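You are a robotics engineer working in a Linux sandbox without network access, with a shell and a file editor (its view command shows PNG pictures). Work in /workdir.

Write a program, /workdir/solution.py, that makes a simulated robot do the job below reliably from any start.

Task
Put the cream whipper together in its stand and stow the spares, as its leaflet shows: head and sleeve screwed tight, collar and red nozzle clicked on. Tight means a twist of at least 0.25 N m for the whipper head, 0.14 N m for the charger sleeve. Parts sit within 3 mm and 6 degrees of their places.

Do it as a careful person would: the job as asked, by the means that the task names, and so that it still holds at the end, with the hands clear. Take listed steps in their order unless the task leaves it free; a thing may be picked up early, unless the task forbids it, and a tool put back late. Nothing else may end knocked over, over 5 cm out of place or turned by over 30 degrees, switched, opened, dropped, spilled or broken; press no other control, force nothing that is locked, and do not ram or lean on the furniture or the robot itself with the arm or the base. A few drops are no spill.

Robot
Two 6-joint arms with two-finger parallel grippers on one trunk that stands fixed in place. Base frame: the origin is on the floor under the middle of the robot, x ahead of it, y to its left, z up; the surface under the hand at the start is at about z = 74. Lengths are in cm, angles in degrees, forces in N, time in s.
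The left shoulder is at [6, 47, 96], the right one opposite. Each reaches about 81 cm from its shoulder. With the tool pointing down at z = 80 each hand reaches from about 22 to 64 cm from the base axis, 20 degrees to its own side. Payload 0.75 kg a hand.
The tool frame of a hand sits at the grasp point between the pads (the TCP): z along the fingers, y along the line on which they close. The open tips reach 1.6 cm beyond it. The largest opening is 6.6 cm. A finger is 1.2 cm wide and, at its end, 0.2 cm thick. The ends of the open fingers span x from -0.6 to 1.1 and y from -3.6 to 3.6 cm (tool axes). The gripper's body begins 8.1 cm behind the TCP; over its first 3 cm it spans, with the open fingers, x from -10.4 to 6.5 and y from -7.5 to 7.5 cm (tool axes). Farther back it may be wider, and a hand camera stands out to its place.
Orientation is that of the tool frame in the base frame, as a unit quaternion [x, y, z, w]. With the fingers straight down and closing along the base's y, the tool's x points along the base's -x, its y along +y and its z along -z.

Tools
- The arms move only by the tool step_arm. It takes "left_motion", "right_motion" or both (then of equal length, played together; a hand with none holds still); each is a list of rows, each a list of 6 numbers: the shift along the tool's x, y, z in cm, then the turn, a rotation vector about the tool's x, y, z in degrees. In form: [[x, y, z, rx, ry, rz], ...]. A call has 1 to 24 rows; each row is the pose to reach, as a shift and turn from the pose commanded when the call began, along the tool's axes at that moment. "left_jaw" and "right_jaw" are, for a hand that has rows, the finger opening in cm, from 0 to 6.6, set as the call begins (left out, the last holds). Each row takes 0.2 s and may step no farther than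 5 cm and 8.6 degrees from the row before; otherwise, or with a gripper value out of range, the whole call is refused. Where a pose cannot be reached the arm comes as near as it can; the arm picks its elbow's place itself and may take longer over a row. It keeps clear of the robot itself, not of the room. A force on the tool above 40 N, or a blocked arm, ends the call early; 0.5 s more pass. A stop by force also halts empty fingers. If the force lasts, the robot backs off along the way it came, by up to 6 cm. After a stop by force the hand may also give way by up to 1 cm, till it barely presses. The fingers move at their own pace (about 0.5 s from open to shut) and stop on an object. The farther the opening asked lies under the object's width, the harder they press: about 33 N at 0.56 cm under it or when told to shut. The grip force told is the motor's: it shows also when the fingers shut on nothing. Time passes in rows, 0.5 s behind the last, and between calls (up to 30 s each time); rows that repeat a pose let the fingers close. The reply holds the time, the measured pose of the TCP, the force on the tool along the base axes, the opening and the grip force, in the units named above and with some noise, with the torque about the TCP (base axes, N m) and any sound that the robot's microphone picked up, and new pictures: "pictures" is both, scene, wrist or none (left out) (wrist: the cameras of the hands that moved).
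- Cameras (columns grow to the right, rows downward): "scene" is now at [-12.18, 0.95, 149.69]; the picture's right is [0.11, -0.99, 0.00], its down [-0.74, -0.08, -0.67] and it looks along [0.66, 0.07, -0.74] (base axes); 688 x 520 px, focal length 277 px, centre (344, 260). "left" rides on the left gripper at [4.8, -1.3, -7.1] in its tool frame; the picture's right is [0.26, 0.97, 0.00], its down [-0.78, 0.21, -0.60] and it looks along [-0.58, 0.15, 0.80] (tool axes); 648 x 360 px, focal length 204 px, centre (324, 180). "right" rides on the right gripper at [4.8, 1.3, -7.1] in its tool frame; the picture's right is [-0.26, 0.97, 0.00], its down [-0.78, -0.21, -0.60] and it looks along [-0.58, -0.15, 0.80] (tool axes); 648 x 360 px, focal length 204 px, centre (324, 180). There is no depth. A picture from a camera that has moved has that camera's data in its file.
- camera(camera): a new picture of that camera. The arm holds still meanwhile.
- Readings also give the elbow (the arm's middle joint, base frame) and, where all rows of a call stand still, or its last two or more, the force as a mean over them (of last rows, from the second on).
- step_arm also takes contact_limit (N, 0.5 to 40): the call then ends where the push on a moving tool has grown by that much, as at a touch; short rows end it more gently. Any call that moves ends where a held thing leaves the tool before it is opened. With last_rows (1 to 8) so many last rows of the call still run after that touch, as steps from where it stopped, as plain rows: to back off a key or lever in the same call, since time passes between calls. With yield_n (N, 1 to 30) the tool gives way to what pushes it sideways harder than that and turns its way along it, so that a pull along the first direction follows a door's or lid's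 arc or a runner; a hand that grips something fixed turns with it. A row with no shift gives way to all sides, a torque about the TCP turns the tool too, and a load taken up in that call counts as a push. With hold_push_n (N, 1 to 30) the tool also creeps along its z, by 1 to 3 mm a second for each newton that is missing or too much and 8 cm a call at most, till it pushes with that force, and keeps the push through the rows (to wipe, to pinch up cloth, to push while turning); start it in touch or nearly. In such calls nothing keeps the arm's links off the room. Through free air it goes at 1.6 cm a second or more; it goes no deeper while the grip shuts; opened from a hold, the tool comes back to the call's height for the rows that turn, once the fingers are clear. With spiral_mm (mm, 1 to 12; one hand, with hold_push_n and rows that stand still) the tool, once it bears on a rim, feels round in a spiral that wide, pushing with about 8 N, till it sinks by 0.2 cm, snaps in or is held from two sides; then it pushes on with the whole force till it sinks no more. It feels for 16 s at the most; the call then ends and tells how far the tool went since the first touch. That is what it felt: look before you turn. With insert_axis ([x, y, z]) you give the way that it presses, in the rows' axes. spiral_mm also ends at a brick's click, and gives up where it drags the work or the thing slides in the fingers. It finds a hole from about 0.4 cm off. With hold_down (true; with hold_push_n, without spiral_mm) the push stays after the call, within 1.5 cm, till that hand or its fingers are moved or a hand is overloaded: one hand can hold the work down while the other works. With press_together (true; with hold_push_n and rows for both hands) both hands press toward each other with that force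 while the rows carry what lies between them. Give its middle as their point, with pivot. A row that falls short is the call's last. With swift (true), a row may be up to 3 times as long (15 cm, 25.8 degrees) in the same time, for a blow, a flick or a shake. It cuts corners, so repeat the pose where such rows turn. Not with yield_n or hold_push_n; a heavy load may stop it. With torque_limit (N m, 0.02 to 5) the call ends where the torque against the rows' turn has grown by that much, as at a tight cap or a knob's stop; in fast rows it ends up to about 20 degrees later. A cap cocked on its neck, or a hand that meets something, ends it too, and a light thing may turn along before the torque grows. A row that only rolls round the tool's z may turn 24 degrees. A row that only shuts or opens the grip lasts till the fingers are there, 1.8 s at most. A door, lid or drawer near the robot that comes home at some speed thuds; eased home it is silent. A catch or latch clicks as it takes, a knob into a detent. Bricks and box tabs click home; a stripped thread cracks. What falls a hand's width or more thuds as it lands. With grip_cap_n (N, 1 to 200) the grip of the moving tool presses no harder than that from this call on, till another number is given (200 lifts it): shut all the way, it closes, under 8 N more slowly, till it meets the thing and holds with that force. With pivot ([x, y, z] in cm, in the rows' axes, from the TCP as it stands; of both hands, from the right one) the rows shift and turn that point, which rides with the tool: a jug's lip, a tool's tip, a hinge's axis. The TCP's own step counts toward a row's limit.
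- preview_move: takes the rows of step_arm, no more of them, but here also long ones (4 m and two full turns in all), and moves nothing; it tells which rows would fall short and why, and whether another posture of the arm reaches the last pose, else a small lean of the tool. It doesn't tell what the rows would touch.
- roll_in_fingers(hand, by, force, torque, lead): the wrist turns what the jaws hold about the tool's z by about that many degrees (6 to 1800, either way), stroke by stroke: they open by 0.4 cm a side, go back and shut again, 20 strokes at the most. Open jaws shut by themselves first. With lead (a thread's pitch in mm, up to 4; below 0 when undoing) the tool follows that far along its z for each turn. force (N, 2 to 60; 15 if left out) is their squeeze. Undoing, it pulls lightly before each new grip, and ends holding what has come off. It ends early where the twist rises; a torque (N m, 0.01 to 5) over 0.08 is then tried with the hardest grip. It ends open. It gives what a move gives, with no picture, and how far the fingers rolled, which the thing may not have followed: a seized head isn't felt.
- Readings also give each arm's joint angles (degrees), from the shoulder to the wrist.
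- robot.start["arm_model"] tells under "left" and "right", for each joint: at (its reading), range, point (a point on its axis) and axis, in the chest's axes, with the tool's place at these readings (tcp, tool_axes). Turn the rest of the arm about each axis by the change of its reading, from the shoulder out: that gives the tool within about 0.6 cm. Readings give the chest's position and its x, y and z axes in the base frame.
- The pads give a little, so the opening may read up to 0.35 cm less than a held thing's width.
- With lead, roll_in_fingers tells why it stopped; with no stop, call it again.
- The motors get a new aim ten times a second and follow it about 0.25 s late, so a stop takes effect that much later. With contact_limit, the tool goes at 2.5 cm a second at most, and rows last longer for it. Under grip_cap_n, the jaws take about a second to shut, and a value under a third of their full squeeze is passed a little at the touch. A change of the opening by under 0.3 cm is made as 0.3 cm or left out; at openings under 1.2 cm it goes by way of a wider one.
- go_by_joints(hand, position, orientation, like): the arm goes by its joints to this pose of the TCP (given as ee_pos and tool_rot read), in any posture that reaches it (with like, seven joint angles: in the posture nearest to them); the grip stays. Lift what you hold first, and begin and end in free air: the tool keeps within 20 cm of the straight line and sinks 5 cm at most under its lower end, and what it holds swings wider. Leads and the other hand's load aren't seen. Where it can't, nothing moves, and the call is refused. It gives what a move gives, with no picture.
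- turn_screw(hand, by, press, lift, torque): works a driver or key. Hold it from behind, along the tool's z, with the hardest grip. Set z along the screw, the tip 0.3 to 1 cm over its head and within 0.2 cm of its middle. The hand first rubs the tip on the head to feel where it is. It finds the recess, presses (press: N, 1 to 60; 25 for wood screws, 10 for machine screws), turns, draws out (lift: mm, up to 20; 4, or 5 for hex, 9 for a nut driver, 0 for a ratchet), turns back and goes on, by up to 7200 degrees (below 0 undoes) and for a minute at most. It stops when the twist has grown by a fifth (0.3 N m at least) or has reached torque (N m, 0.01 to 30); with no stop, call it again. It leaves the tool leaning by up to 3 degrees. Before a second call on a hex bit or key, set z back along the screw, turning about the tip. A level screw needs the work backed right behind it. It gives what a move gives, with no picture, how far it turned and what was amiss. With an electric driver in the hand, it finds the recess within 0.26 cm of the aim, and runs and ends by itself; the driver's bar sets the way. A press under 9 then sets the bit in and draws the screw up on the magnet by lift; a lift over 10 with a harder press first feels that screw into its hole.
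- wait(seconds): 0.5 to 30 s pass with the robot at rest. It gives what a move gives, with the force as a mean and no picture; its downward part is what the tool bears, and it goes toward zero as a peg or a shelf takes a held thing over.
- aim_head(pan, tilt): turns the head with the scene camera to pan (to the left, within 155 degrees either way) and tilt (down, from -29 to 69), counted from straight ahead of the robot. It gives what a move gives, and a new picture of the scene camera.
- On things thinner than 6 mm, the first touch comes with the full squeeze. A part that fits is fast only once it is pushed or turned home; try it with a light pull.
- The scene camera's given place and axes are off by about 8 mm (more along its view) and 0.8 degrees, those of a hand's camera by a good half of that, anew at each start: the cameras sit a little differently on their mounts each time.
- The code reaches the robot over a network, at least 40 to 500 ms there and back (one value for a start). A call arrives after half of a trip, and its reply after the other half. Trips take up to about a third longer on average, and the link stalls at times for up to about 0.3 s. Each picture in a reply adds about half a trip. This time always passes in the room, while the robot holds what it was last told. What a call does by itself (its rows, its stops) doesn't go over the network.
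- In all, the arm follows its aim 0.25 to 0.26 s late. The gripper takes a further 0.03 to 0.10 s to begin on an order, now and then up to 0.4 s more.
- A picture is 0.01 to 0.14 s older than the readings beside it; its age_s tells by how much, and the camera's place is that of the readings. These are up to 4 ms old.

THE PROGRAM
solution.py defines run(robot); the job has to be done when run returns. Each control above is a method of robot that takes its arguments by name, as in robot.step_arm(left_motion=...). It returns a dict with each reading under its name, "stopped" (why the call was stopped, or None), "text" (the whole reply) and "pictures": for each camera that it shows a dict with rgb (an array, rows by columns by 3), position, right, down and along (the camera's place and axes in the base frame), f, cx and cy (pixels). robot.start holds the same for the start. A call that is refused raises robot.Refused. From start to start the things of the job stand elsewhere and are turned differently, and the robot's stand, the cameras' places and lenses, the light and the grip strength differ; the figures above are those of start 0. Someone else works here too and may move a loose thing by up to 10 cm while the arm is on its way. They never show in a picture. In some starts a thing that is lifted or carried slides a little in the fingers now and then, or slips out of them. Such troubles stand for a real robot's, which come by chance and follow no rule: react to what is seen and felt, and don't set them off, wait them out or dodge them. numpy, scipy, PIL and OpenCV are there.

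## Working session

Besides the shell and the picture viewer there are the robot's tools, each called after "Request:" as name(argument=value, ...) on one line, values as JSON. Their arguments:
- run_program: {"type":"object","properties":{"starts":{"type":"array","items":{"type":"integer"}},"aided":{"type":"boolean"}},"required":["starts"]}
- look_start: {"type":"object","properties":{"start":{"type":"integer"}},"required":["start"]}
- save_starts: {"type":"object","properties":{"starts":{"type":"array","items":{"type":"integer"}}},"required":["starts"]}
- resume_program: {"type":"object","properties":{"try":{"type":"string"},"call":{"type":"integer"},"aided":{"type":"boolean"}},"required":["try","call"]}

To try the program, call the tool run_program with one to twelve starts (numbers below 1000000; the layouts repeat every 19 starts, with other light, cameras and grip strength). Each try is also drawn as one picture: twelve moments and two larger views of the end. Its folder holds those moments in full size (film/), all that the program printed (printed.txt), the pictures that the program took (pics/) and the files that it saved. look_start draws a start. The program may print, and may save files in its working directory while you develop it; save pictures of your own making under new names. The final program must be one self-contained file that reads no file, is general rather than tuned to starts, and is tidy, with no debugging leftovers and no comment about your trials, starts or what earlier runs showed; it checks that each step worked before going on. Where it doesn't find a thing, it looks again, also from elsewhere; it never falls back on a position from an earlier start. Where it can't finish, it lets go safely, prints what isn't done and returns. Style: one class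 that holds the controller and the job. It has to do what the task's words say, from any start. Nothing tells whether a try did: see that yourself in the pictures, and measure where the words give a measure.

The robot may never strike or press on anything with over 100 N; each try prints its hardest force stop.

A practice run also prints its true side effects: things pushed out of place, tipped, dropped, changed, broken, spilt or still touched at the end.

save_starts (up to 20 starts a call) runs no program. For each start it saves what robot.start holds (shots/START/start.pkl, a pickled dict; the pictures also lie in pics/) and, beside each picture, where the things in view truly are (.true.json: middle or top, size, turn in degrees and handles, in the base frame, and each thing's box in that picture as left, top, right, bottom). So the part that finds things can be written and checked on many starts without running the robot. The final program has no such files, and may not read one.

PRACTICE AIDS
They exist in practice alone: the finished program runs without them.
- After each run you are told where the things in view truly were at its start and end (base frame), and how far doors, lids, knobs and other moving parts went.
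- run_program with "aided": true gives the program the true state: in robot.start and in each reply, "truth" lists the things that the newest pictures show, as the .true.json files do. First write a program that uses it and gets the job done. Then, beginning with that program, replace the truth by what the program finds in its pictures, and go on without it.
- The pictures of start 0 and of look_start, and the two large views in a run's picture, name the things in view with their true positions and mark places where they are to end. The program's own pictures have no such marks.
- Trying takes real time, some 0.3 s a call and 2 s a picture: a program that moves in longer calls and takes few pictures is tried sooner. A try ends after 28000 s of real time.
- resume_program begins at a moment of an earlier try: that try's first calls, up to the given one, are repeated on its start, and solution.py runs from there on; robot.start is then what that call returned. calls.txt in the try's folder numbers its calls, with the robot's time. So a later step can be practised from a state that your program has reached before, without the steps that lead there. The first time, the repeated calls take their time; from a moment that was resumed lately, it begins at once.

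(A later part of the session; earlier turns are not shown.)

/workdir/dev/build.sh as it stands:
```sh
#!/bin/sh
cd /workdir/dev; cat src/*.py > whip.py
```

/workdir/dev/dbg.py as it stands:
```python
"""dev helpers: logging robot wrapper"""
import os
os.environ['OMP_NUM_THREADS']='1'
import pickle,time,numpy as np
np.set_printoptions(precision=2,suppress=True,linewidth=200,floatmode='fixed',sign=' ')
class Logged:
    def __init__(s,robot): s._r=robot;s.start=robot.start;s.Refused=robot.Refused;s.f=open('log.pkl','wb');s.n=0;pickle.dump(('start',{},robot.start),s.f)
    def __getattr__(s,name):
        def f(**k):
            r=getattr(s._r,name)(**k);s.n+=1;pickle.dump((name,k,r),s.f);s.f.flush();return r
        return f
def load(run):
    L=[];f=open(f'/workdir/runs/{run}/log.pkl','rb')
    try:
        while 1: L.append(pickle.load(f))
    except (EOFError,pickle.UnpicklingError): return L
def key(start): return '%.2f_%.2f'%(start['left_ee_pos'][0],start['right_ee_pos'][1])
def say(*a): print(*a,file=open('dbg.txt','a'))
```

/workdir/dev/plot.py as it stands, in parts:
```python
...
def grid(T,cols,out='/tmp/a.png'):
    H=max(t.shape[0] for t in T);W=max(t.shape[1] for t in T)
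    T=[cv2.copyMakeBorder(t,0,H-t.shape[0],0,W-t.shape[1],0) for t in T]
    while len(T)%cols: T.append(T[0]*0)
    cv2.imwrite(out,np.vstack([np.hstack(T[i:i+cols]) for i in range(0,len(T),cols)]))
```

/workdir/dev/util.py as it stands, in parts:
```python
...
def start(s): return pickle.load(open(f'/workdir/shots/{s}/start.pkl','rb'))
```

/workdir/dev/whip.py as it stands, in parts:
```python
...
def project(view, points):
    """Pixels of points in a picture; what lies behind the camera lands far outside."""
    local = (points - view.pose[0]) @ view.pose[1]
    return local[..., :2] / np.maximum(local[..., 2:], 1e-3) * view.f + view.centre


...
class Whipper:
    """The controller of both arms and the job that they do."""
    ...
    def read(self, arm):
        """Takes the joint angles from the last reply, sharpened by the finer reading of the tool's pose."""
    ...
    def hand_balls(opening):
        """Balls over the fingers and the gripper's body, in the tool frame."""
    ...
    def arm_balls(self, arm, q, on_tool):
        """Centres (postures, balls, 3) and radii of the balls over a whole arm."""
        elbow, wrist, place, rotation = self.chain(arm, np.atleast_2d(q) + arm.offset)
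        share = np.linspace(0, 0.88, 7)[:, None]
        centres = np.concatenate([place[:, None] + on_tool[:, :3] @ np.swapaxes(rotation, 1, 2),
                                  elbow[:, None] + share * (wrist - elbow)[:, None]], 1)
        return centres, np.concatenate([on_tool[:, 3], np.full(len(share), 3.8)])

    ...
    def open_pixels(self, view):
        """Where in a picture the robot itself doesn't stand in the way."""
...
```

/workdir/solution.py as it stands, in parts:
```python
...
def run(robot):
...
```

```bash
cd /workdir; cat > dev/ed.py <<'E'
import glob,subprocess
def sub(old,new,count=1):
    hits=[f for f in glob.glob('/workdir/dev/src/*.py') if old in open(f).read()]
    assert len(hits)==1,(len(hits),old)
    s=open(hits[0]).read();assert count==0 or s.count(old)==count,(s.count(old),old)
    open(hits[0],'w').write(s.replace(old,new));subprocess.run('/workdir/dev/build.sh')
def method(name,new):
    import re
    pat=re.compile(r'(    @staticmethod\n)?    def '+name+r'\(.*?(?=\n    (?:def |@|# ---)|\n\ndef |\Z)',re.S)
    hits=[f for f in glob.glob('/workdir/dev/src/*.py') if re.search(r'^    def '+name+r'\(',open(f).read(),re.M)]
    assert len(hits)==1,(hits,name)
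    s=open(hits[0]).read();m=[m for m in pat.finditer(s) if s[m.start()-1]=='\n'][0]
    open(hits[0],'w').write(s[:m.start()]+new.strip('\n')+'\n'+s[m.end():] if new else s[:m.start()-1]+s[m.end():]);subprocess.run('/workdir/dev/build.sh')
E
PYTHONPATH=dev python3 - <<'E'
from ed import *
method('call','''
    def call(self, control, **arguments):
        reply = getattr(self.robot, control)(**arguments)
        if "left_ee_pos" in reply:
            self.reply = reply
            for arm in self.arms:
                self.read(arm)
        self.sounds += [line for line in reply["text"].split("\\n") if "sound" in line or "heard" in line]
        return reply
''')
E
```

```text
(no output)
```

Request:
run_program(starts=[1], aided=true)

```text
start 1: the program ran to its end; ended at 133 s after 62 calls; force stops 0; side effects: none; picture: runs/009_start1/film.png
truly, at the start (base frame, cm): whipper stand middle [50.0, 1.5, 76.3], turned -88.0 degrees; whipper flask middle [36.7, 13.1, 79.7], turned -156.0 degrees; neck seal middle [57.1, 32.2, 74.5], turned 169.0 degrees; valve pin middle [37.5, -7.9, 74.8], turned -145.0 degrees; white nozzle middle [42.1, 23.7, 75.1], turned -76.0 degrees; blue nozzle middle [35.0, 3.9, 75.1], turned 137.0 degrees; cream charger middle [36.3, -12.8, 77.2], turned -53.0 degrees; cream charger middle [52.0, -15.6, 77.2], turned 58.0 degrees; cream charger middle [41.7, -29.3, 77.2], turned 159.0 degrees; cream charger middle [30.3, -9.4, 77.2], turned 18.0 degrees; whipper head middle [32.9, 23.5, 76.6], turned 10.0 degrees; valve collar middle [41.1, 28.4, 75.0], turned 26.0 degrees; red nozzle middle [51.3, 19.8, 74.8], turned 93.0 degrees; charger sleeve middle [37.9, -2.3, 75.5], turned 39.0 degrees; charger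 block middle [44.0, -22.0, 76.0], turned -90.0 degrees; cacao liqueur bottle middle [44.0, -36.0, 82.0], turned -90.0 degrees
truly, at the end (base frame, cm): whipper stand middle [50.0, 1.5, 76.3], turned -88.0 degrees; whipper flask middle [36.7, 13.1, 79.7], turned -156.0 degrees; valve pin middle [37.5, -7.9, 74.8], turned -145.0 degrees; white nozzle middle [42.1, 23.7, 75.1], turned -76.0 degrees; blue nozzle middle [35.0, 3.9, 75.1], turned 137.0 degrees; cream charger middle [36.3, -12.8, 77.2], turned -53.0 degrees; cream charger middle [52.0, -15.6, 77.2], turned 58.0 degrees; cream charger middle [41.7, -29.3, 77.2], turned 159.0 degrees; cream charger middle [30.3, -9.4, 77.2], turned 18.0 degrees; whipper head middle [32.9, 23.5, 76.6], turned 10.0 degrees; valve collar middle [41.1, 28.4, 75.0], turned 26.0 degrees; red nozzle middle [51.3, 19.8, 74.8], turned 93.0 degrees; charger sleeve middle [37.9, -2.3, 75.5], turned 39.0 degrees; charger block middle [44.0, -22.0, 76.0], turned -90.0 degrees; cacao liqueur bottle middle [44.0, -36.0, 82.0], turned -90.0 degrees; white rum bottle middle [53.0, -36.0, 82.0], turned -90.0 degrees
```

```bash
cd /workdir; cat runs/009_start1/dbg.txt; PYTHONPATH=dev python3 - <<'E'
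from dbg import *;from whip import *;from plot import grid
arms,V=pickle.load(open('/tmp/hand.pkl','rb'));w=Whipper(Record(start=load('009_start1')[0][2]));w.arms=arms;T=[]
for v in V:
    a,q,o=v.robot[1];c,r=w.arm_balls(a,q,w.hand_balls(o));im=cv2.resize((255*(v.rgb[...,::-1]/255)**.6).astype(np.uint8),None,fx=2,fy=2)
    cv2.drawContours(im,cv2.findContours(cv2.resize(w.open_pixels(Record(**dict(vars(v),robot=v.robot[:1]))),None,fx=2,fy=2),cv2.RETR_LIST,1)[0],-1,(255,0,0))
    for p,rr in zip(c[0],r): cv2.circle(im,(project(v,p)*2+1).astype(int),max(1,int(2*rr*v.f/((p-v.pose[0])@v.pose[1][:,2]))),(0,255,0))
    T.append(im[::-1,::-1][:,330:960])
grid(T,3)
E
```

```text
1.7760446810000001 115
[-2.20 -0.05 -0.04  4.11  0.65  0.61] [-0.00  0.11 -0.21 -0.01 -0.29 -0.18] [ 0.31 -0.11 -0.38 -0.47 -0.02  0.27]
[-1.61 -0.15 -0.23  5.36 -1.10 -0.25] [ 0.46 -0.16 -0.11 -0.02  0.08 -0.64] [ 0.65  0.20 -0.74 -0.64  0.26  0.66]
[-0.03 -0.19  0.46 -0.02  0.20 -0.45]Traceback (most recent call last):
  File "<stdin>", line 1, in <module>
  File "/workdir/dev/whip.py", line 9, in <module>
    import cv2
ModuleNotFoundError: No module named 'cv2'
```

View /tmp/a.png

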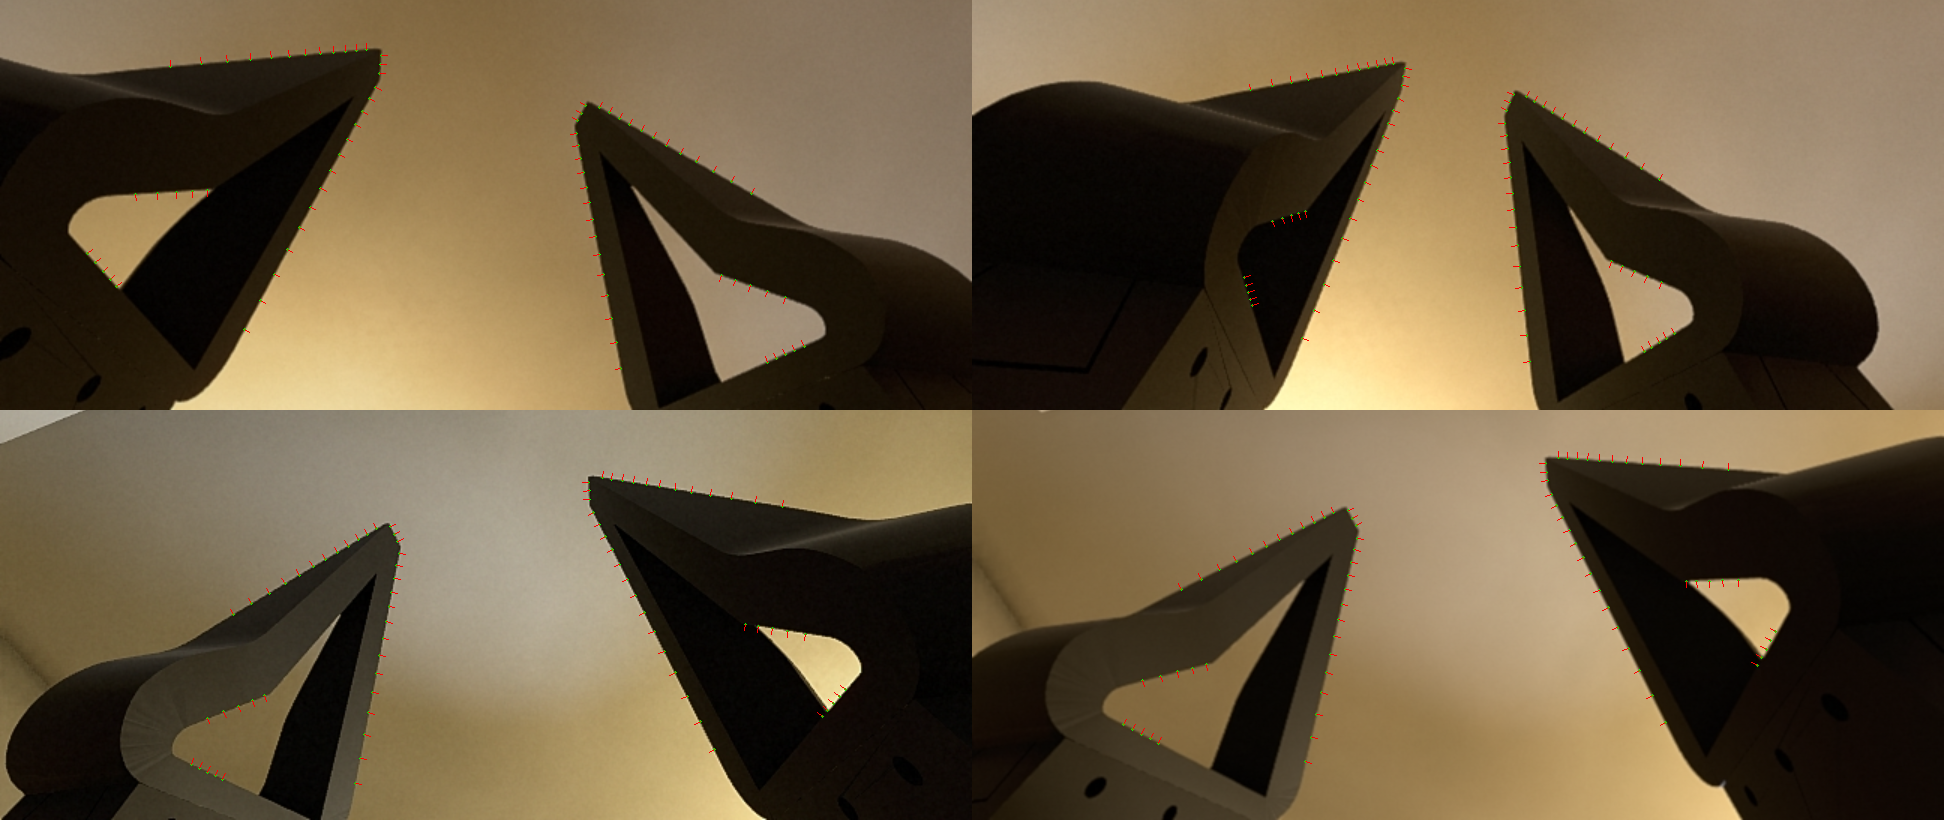

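```bash
cd /workdir; printf '#!/bin/sh\nOMP_NUM_THREADS=1 OPENBLAS_NUM_THREADS=1 PYTHONPATH=$PYTHONPATH:/workdir/dev exec python3 "$@"\n' > py; chmod +x py; ./py - <<'E'
from dbg import *;from whip import *;from plot import grid
arms,V=pickle.load(open('/tmp/hand.pkl','rb'));w=Whipper(Record(start=load('009_start1')[0][2]));w.arms=arms;T=[]
for v in V:
    a,q,o=v.robot[1];c,r=w.arm_balls(a,q,w.hand_balls(o));im=cv2.resize((255*(v.rgb[...,::-1]/255)**.6).astype(np.uint8),None,fx=2,fy=2)
    cv2.drawContours(im,cv2.findContours(cv2.resize(w.open_pixels(Record(**dict(vars(v),robot=v.robot[:1]))),None,fx=2,fy=2),cv2.RETR_LIST,1)[0],-1,(255,0,0))
    for p,rr in zip(c[0],r): cv2.circle(im,(project(v,p)*2+1).astype(int),max(1,int(2*rr*v.f/((p-v.pose[0])@v.pose[1][:,2]))),(0,255,0))
    T.append(im[::-1,::-1][:,330:960])
grid(T,3)
E
```

```text
(no output)
```

View /tmp/a.png

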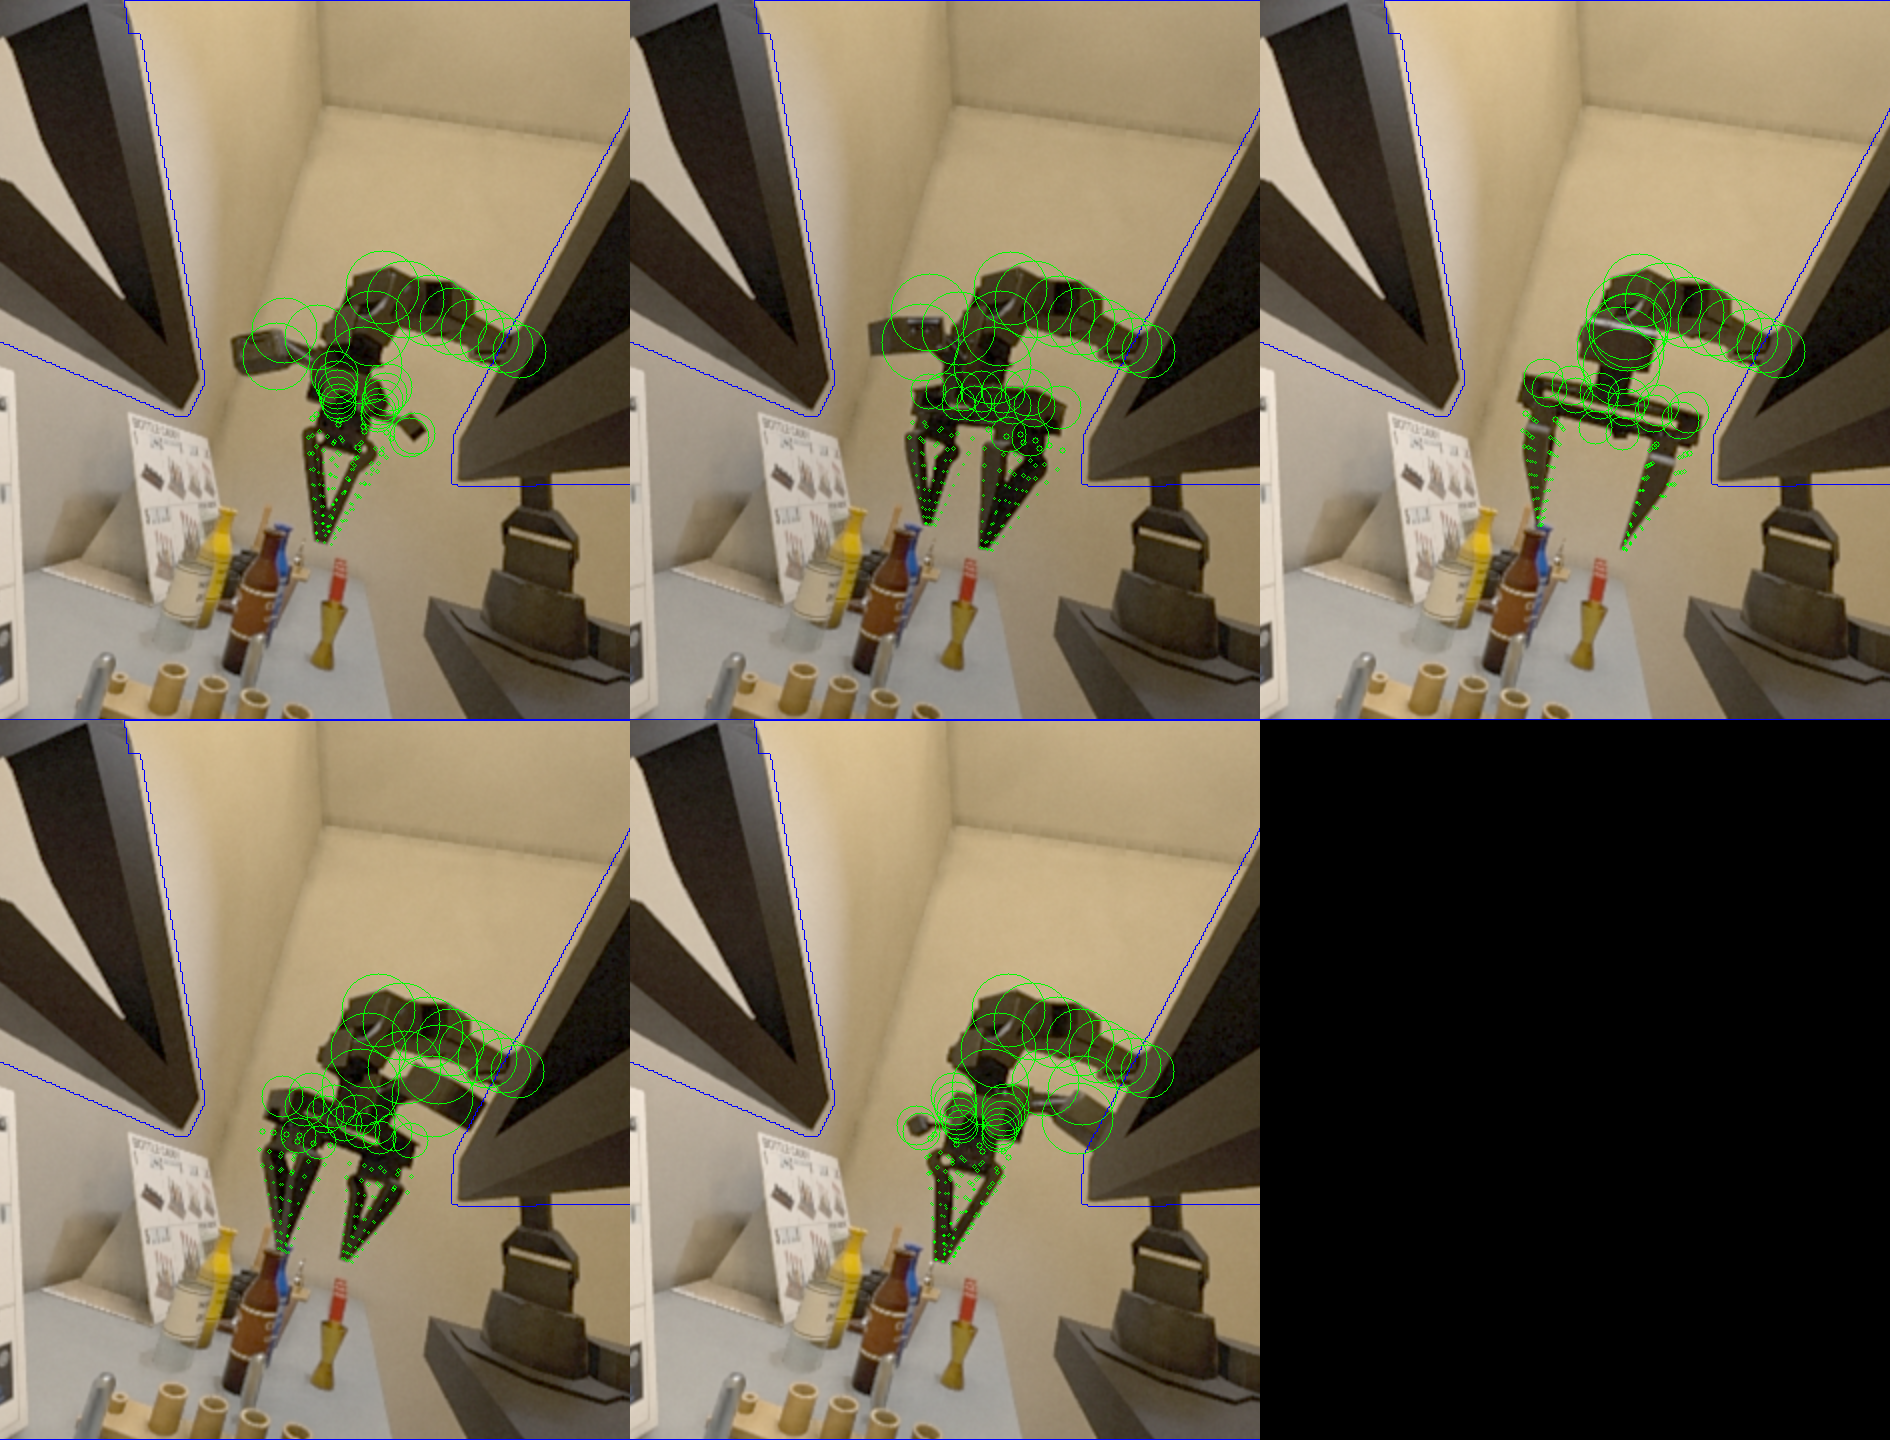

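```bash
cd /workdir && ls -la . dev dev/src runs && cat dev/src/00_head.py dev/src/05_geom.py
```

```text
.:
total 40
drwxr-xr-x  7 agent agent 4096 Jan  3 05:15 .
drwxr-xr-x 22 root  root  4096 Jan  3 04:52 ..
drwxr-xr-x  4 agent agent 4096 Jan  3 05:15 dev
drwxr-xr-x  2 agent agent 4096 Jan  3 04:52 pics
-rwxr-xr-x  1 agent agent  105 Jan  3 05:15 py
drwxr-xr-x 14 agent agent 4096 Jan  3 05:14 runs
drwxr-xr-x 21 agent agent 4096 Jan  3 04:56 shots
-rw-r--r--  1 agent agent 1078 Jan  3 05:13 solution.py
drwxr-xr-x  3 agent agent 4096 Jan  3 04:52 start0

dev:
total 10744
drwxr-xr-x 4 agent agent     4096 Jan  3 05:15 .
drwxr-xr-x 7 agent agent     4096 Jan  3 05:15 ..
drwxr-xr-x 2 agent agent     4096 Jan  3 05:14 __pycache__
-rw-r--r-- 1 agent agent     4741 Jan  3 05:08 ba0.py
-rw-r--r-- 1 agent agent     1545 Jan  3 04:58 base0.py
-rwxr-xr-x 1 agent agent       50 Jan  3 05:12 build.sh
-rw-r--r-- 1 agent agent 10887351 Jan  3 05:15 cal_1.pkl
-rw-r--r-- 1 agent agent     3851 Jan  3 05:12 choose_survey.py
-rw-r--r-- 1 agent agent      841 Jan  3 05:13 dbg.py
-rw-r--r-- 1 agent agent      883 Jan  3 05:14 ed.py
-rw-r--r-- 1 agent agent     3113 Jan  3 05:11 finger.py
-rw-r--r-- 1 agent agent     1686 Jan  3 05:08 fit0.py
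-rw-r--r-- 1 agent agent     1570 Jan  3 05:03 kin0.py
-rw-r--r-- 1 agent agent     1822 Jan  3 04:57 layouts.py
-rw-r--r-- 1 agent agent     3115 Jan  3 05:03 lib0.py
-rw-r--r-- 1 agent agent      752 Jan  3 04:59 mont.py
-rw-r--r-- 1 agent agent     1695 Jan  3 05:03 plot.py
drwxr-xr-x 2 agent agent     4096 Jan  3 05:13 src
-rw-r--r-- 1 agent agent      536 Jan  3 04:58 util.py
-rw-r--r-- 1 agent agent    32155 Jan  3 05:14 whip.py

dev/src:
total 48
drwxr-xr-x 2 agent agent  4096 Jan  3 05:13 .
drwxr-xr-x 4 agent agent  4096 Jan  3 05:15 ..
-rw-r--r-- 1 agent agent  2704 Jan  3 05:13 00_head.py
-rw-r--r-- 1 agent agent  2815 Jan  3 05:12 05_geom.py
-rw-r--r-- 1 agent agent  7822 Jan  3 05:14 10_arm.py
-rw-r--r-- 1 agent agent  6519 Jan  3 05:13 20_plan.py
-rw-r--r-- 1 agent agent 12295 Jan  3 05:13 30_calib.py

runs:
total 56
drwxr-xr-x 14 agent agent 4096 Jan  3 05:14 .
drwxr-xr-x  7 agent agent 4096 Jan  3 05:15 ..
drwxr-xr-x  3 agent agent 4096 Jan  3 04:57 002_start1
drwxr-xr-x  4 agent agent 4096 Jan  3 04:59 003_start1
drwxr-xr-x  4 agent agent 4096 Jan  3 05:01 004_start1
drwxr-xr-x  4 agent agent 4096 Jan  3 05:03 005_start1
drwxr-xr-x  4 agent agent 4096 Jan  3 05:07 006_start1
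drwxr-xr-x  4 agent agent 4096 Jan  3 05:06 006_start10
drwxr-xr-x  4 agent agent 4096 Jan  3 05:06 006_start2
drwxr-xr-x  4 agent agent 4096 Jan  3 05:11 007_start1
drwxr-xr-x  4 agent agent 4096 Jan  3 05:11 007_start10
drwxr-xr-x  4 agent agent 4096 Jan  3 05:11 007_start2
drwxr-xr-x  4 agent agent 4096 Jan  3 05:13 008_start1
drwxr-xr-x  4 agent agent 4096 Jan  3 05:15 009_start1
"""Puts a cream whipper together in its stand and stows the spares, with two soft arms.

Lengths are in cm, angles in degrees, forces in N.  A pose is a pair (position, rotation matrix).
A part's own frame has its origin in the middle of its foot and its z along its axis.
"""
from itertools import product
from types import SimpleNamespace as Record

import cv2
import numpy as np
from scipy.spatial.transform import Rotation

X, Y, Z = np.eye(3)
DOWN = np.diag([-1.0, 1.0, -1.0])
TABLE = 74.0

# ---------------------------------------------------------------- the robot
UPPER_ARM = np.array([5.955, 0.0, 30.0])
FOREARM = 30.0
HAND = 19.975
JOINT_LOW = np.array([-100, -95, 20, -168, 12, -170.0])
JOINT_HIGH = np.array([125, 66, 165, 168, 121, 170.0])
DEAD_BAND = np.array([0.33, 0.66, 0.42, 0.14, 0.12, 0.42])
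MOUNTS = {"left": ([4.842, -1.303, -7.035], [-31.19, -24.02, 72.40]),
          "right": ([4.825, 1.377, -7.204], [-25.72, -33.39, 100.83])}
# Straight pieces of a finger's outline: both ends (y counts from the jaw), the bright side, samples.
FINGER_EDGES = [([-0.238, 0.024, 1.2], [-2.415, 0.630, -4.8], 1, 14),
                ([0.7, -0.005, 1.487], [0.1, -0.005, 1.487], 1, 4),
                ([1.7, 2.085, -2.8], [0.892, 0.326, 1.2], 1, 12),
                ([1.0, 0.717, -5.662], [1.5, 0.717, -5.662], -1, 5),
                ([1.737, 0.666, -5.15], [1.116, 0.600, -4.5], -1, 5)]
# Convex pieces of a finger by their corners: z, distance from the jaw, half width.
FINGER_PIECES = [[(1.49, 0, 0.49), (1.49, 0.2, 0.49), (-5, 0.65, 2.84), (-4.4, 2.8, 1.68)],
                 [(z, out, half) for z, half in ((-4.1, 1.6), (-4.9, 2.4), (-5.5, 2.65), (-6.4, 2.3))
                  for out in (0.6, 3.2)] + [(-8.1, 0.8, 1.7), (-8.1, 3.4, 1.7)]]
WIDE = 6.6
# Balls that cover the gripper's body in the tool frame: x, y, z, radius.
BODY_BALLS = ([(x, y, -9.6, 1.7) for x in (-1.6, 2.2) for y in (-6, -3.6, -1.2, 1.2, 3.6, 6)]
              + [(5.1, y, -7.6, 1.7) for y in (-1.3, 1.3)]
              + [(x, 0, z, 3.0) for x, z in ((-7.6, -11.5), (-7.6, -14), (-4.5, -14))]
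              + [(0, 0, z, 3.4) for z in (-12.5, -16, -20)])
PARKED = np.array([0.0, -35, 115, 0, 90, 0])
SURVEY = {"left": [[48, -20, 134, -46, 50, -68], [2, -24, 132, 6, 74, -82], [-14, -4, 116, 26, 76, -98],
                   [70, 44, 46, -42, 88, -116], [50, 48, 34, 18, 102, 52], [-10, -8, 116, 40, 42, 126],
                   [72, -6, 118, -22, 60, 88]],
          "right": [[30, 32, 62, 44, 82, 58], [-4, 4, 110, 28, 38, 140], [80, 34, 64, -44, 80, 104],
                    [62, -26, 134, -34, 72, -22], [34, -14, 134, -36, 20, -128], [64, 44, 38, -24, 90, -114],
                    [20, 28, 68, 8, 90, -70]]}


def turn(vector):
    """The rotation matrix of a rotation vector, or of many."""
    return Rotation.from_rotvec(np.array(vector, float), degrees=True).as_matrix()


def turn_of(matrix):
    """The rotation vector of a rotation matrix, or of many."""
    return Rotation.from_matrix(matrix).as_rotvec(degrees=True)


def about(axis, angle):
    """Rotation matrices about one unit axis by any array of angles."""
    angle = np.radians(angle)[..., None, None]
    cross = np.array([[0, -axis[2], axis[1]], [axis[2], 0, -axis[0]], [-axis[1], axis[0], 0]])
    return np.eye(3) + np.sin(angle) * cross + (1 - np.cos(angle)) * (cross @ cross)


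def norm(vectors):
    return np.sqrt(np.sum(np.square(vectors), axis=-1))


def unit(vectors):
    return vectors / np.maximum(norm(vectors), 1e-9)[..., None]


def angle_between(a, b):
    return np.degrees(np.arccos(np.clip(np.sum(unit(a) * unit(b), axis=-1), -1, 1)))


def heading(vector):
    return np.degrees(np.arctan2(vector[..., 1], vector[..., 0]))


def swing(a, b):
    """The least rotation that takes direction a to direction b."""
    axis = np.cross(a, b)
    if norm(axis) < 1e-6:
        axis = np.cross(a, X if abs(a[0]) < 0.8 else Y)
    return turn(unit(axis) * angle_between(a, b))


def compose(a, b):
    """Pose b, given in the frame of pose a, in the frame that a is given in."""
    return a[0] + (a[1] @ np.asarray(b[0], float)[..., None])[..., 0], a[1] @ b[1]


def inverse(pose):
    back = np.swapaxes(pose[1], -1, -2)
    return -(back @ pose[0][..., None])[..., 0], back


def project(view, points):
    """Pixels of points in a picture; what lies behind the camera lands far outside."""
    local = (points - view.pose[0]) @ view.pose[1]
    return local[..., :2] / np.maximum(local[..., 2:], 1e-3) * view.f + view.centre


def rays(view, pixels):
    flat = (pixels - view.centre) / view.f
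    return unit(np.concatenate([flat, np.ones_like(flat[..., :1])], -1) @ view.pose[1].T)


def sample(image, pixels):
    """An image's values between its pixels, for any array of places."""
    flat = np.clip(pixels.reshape(-1, 2), -9, 9999).astype(np.float32)
    padded = np.concatenate([flat, np.zeros((256 - len(flat) % 256, 2), np.float32)])
    values = cv2.remap(image, padded.reshape(-1, 256, 2), None, cv2.INTER_LINEAR,
                       borderMode=cv2.BORDER_REPLICATE)
    return values.reshape(len(padded), -1)[:len(flat)].reshape(pixels.shape[:-1] + image.shape[2:])


def peak(curves, index):
    """The place of each curve's peak near the given index, finer than its samples."""
    index = np.clip(index, 1, curves.shape[1] - 2)
    before, at, after = (curves[np.arange(len(curves)), index + k] for k in (-1, 0, 1))
    return index + np.clip(0.5 * (before - after) / np.minimum(before - 2 * at + after, -1e-9), -1, 1)
```

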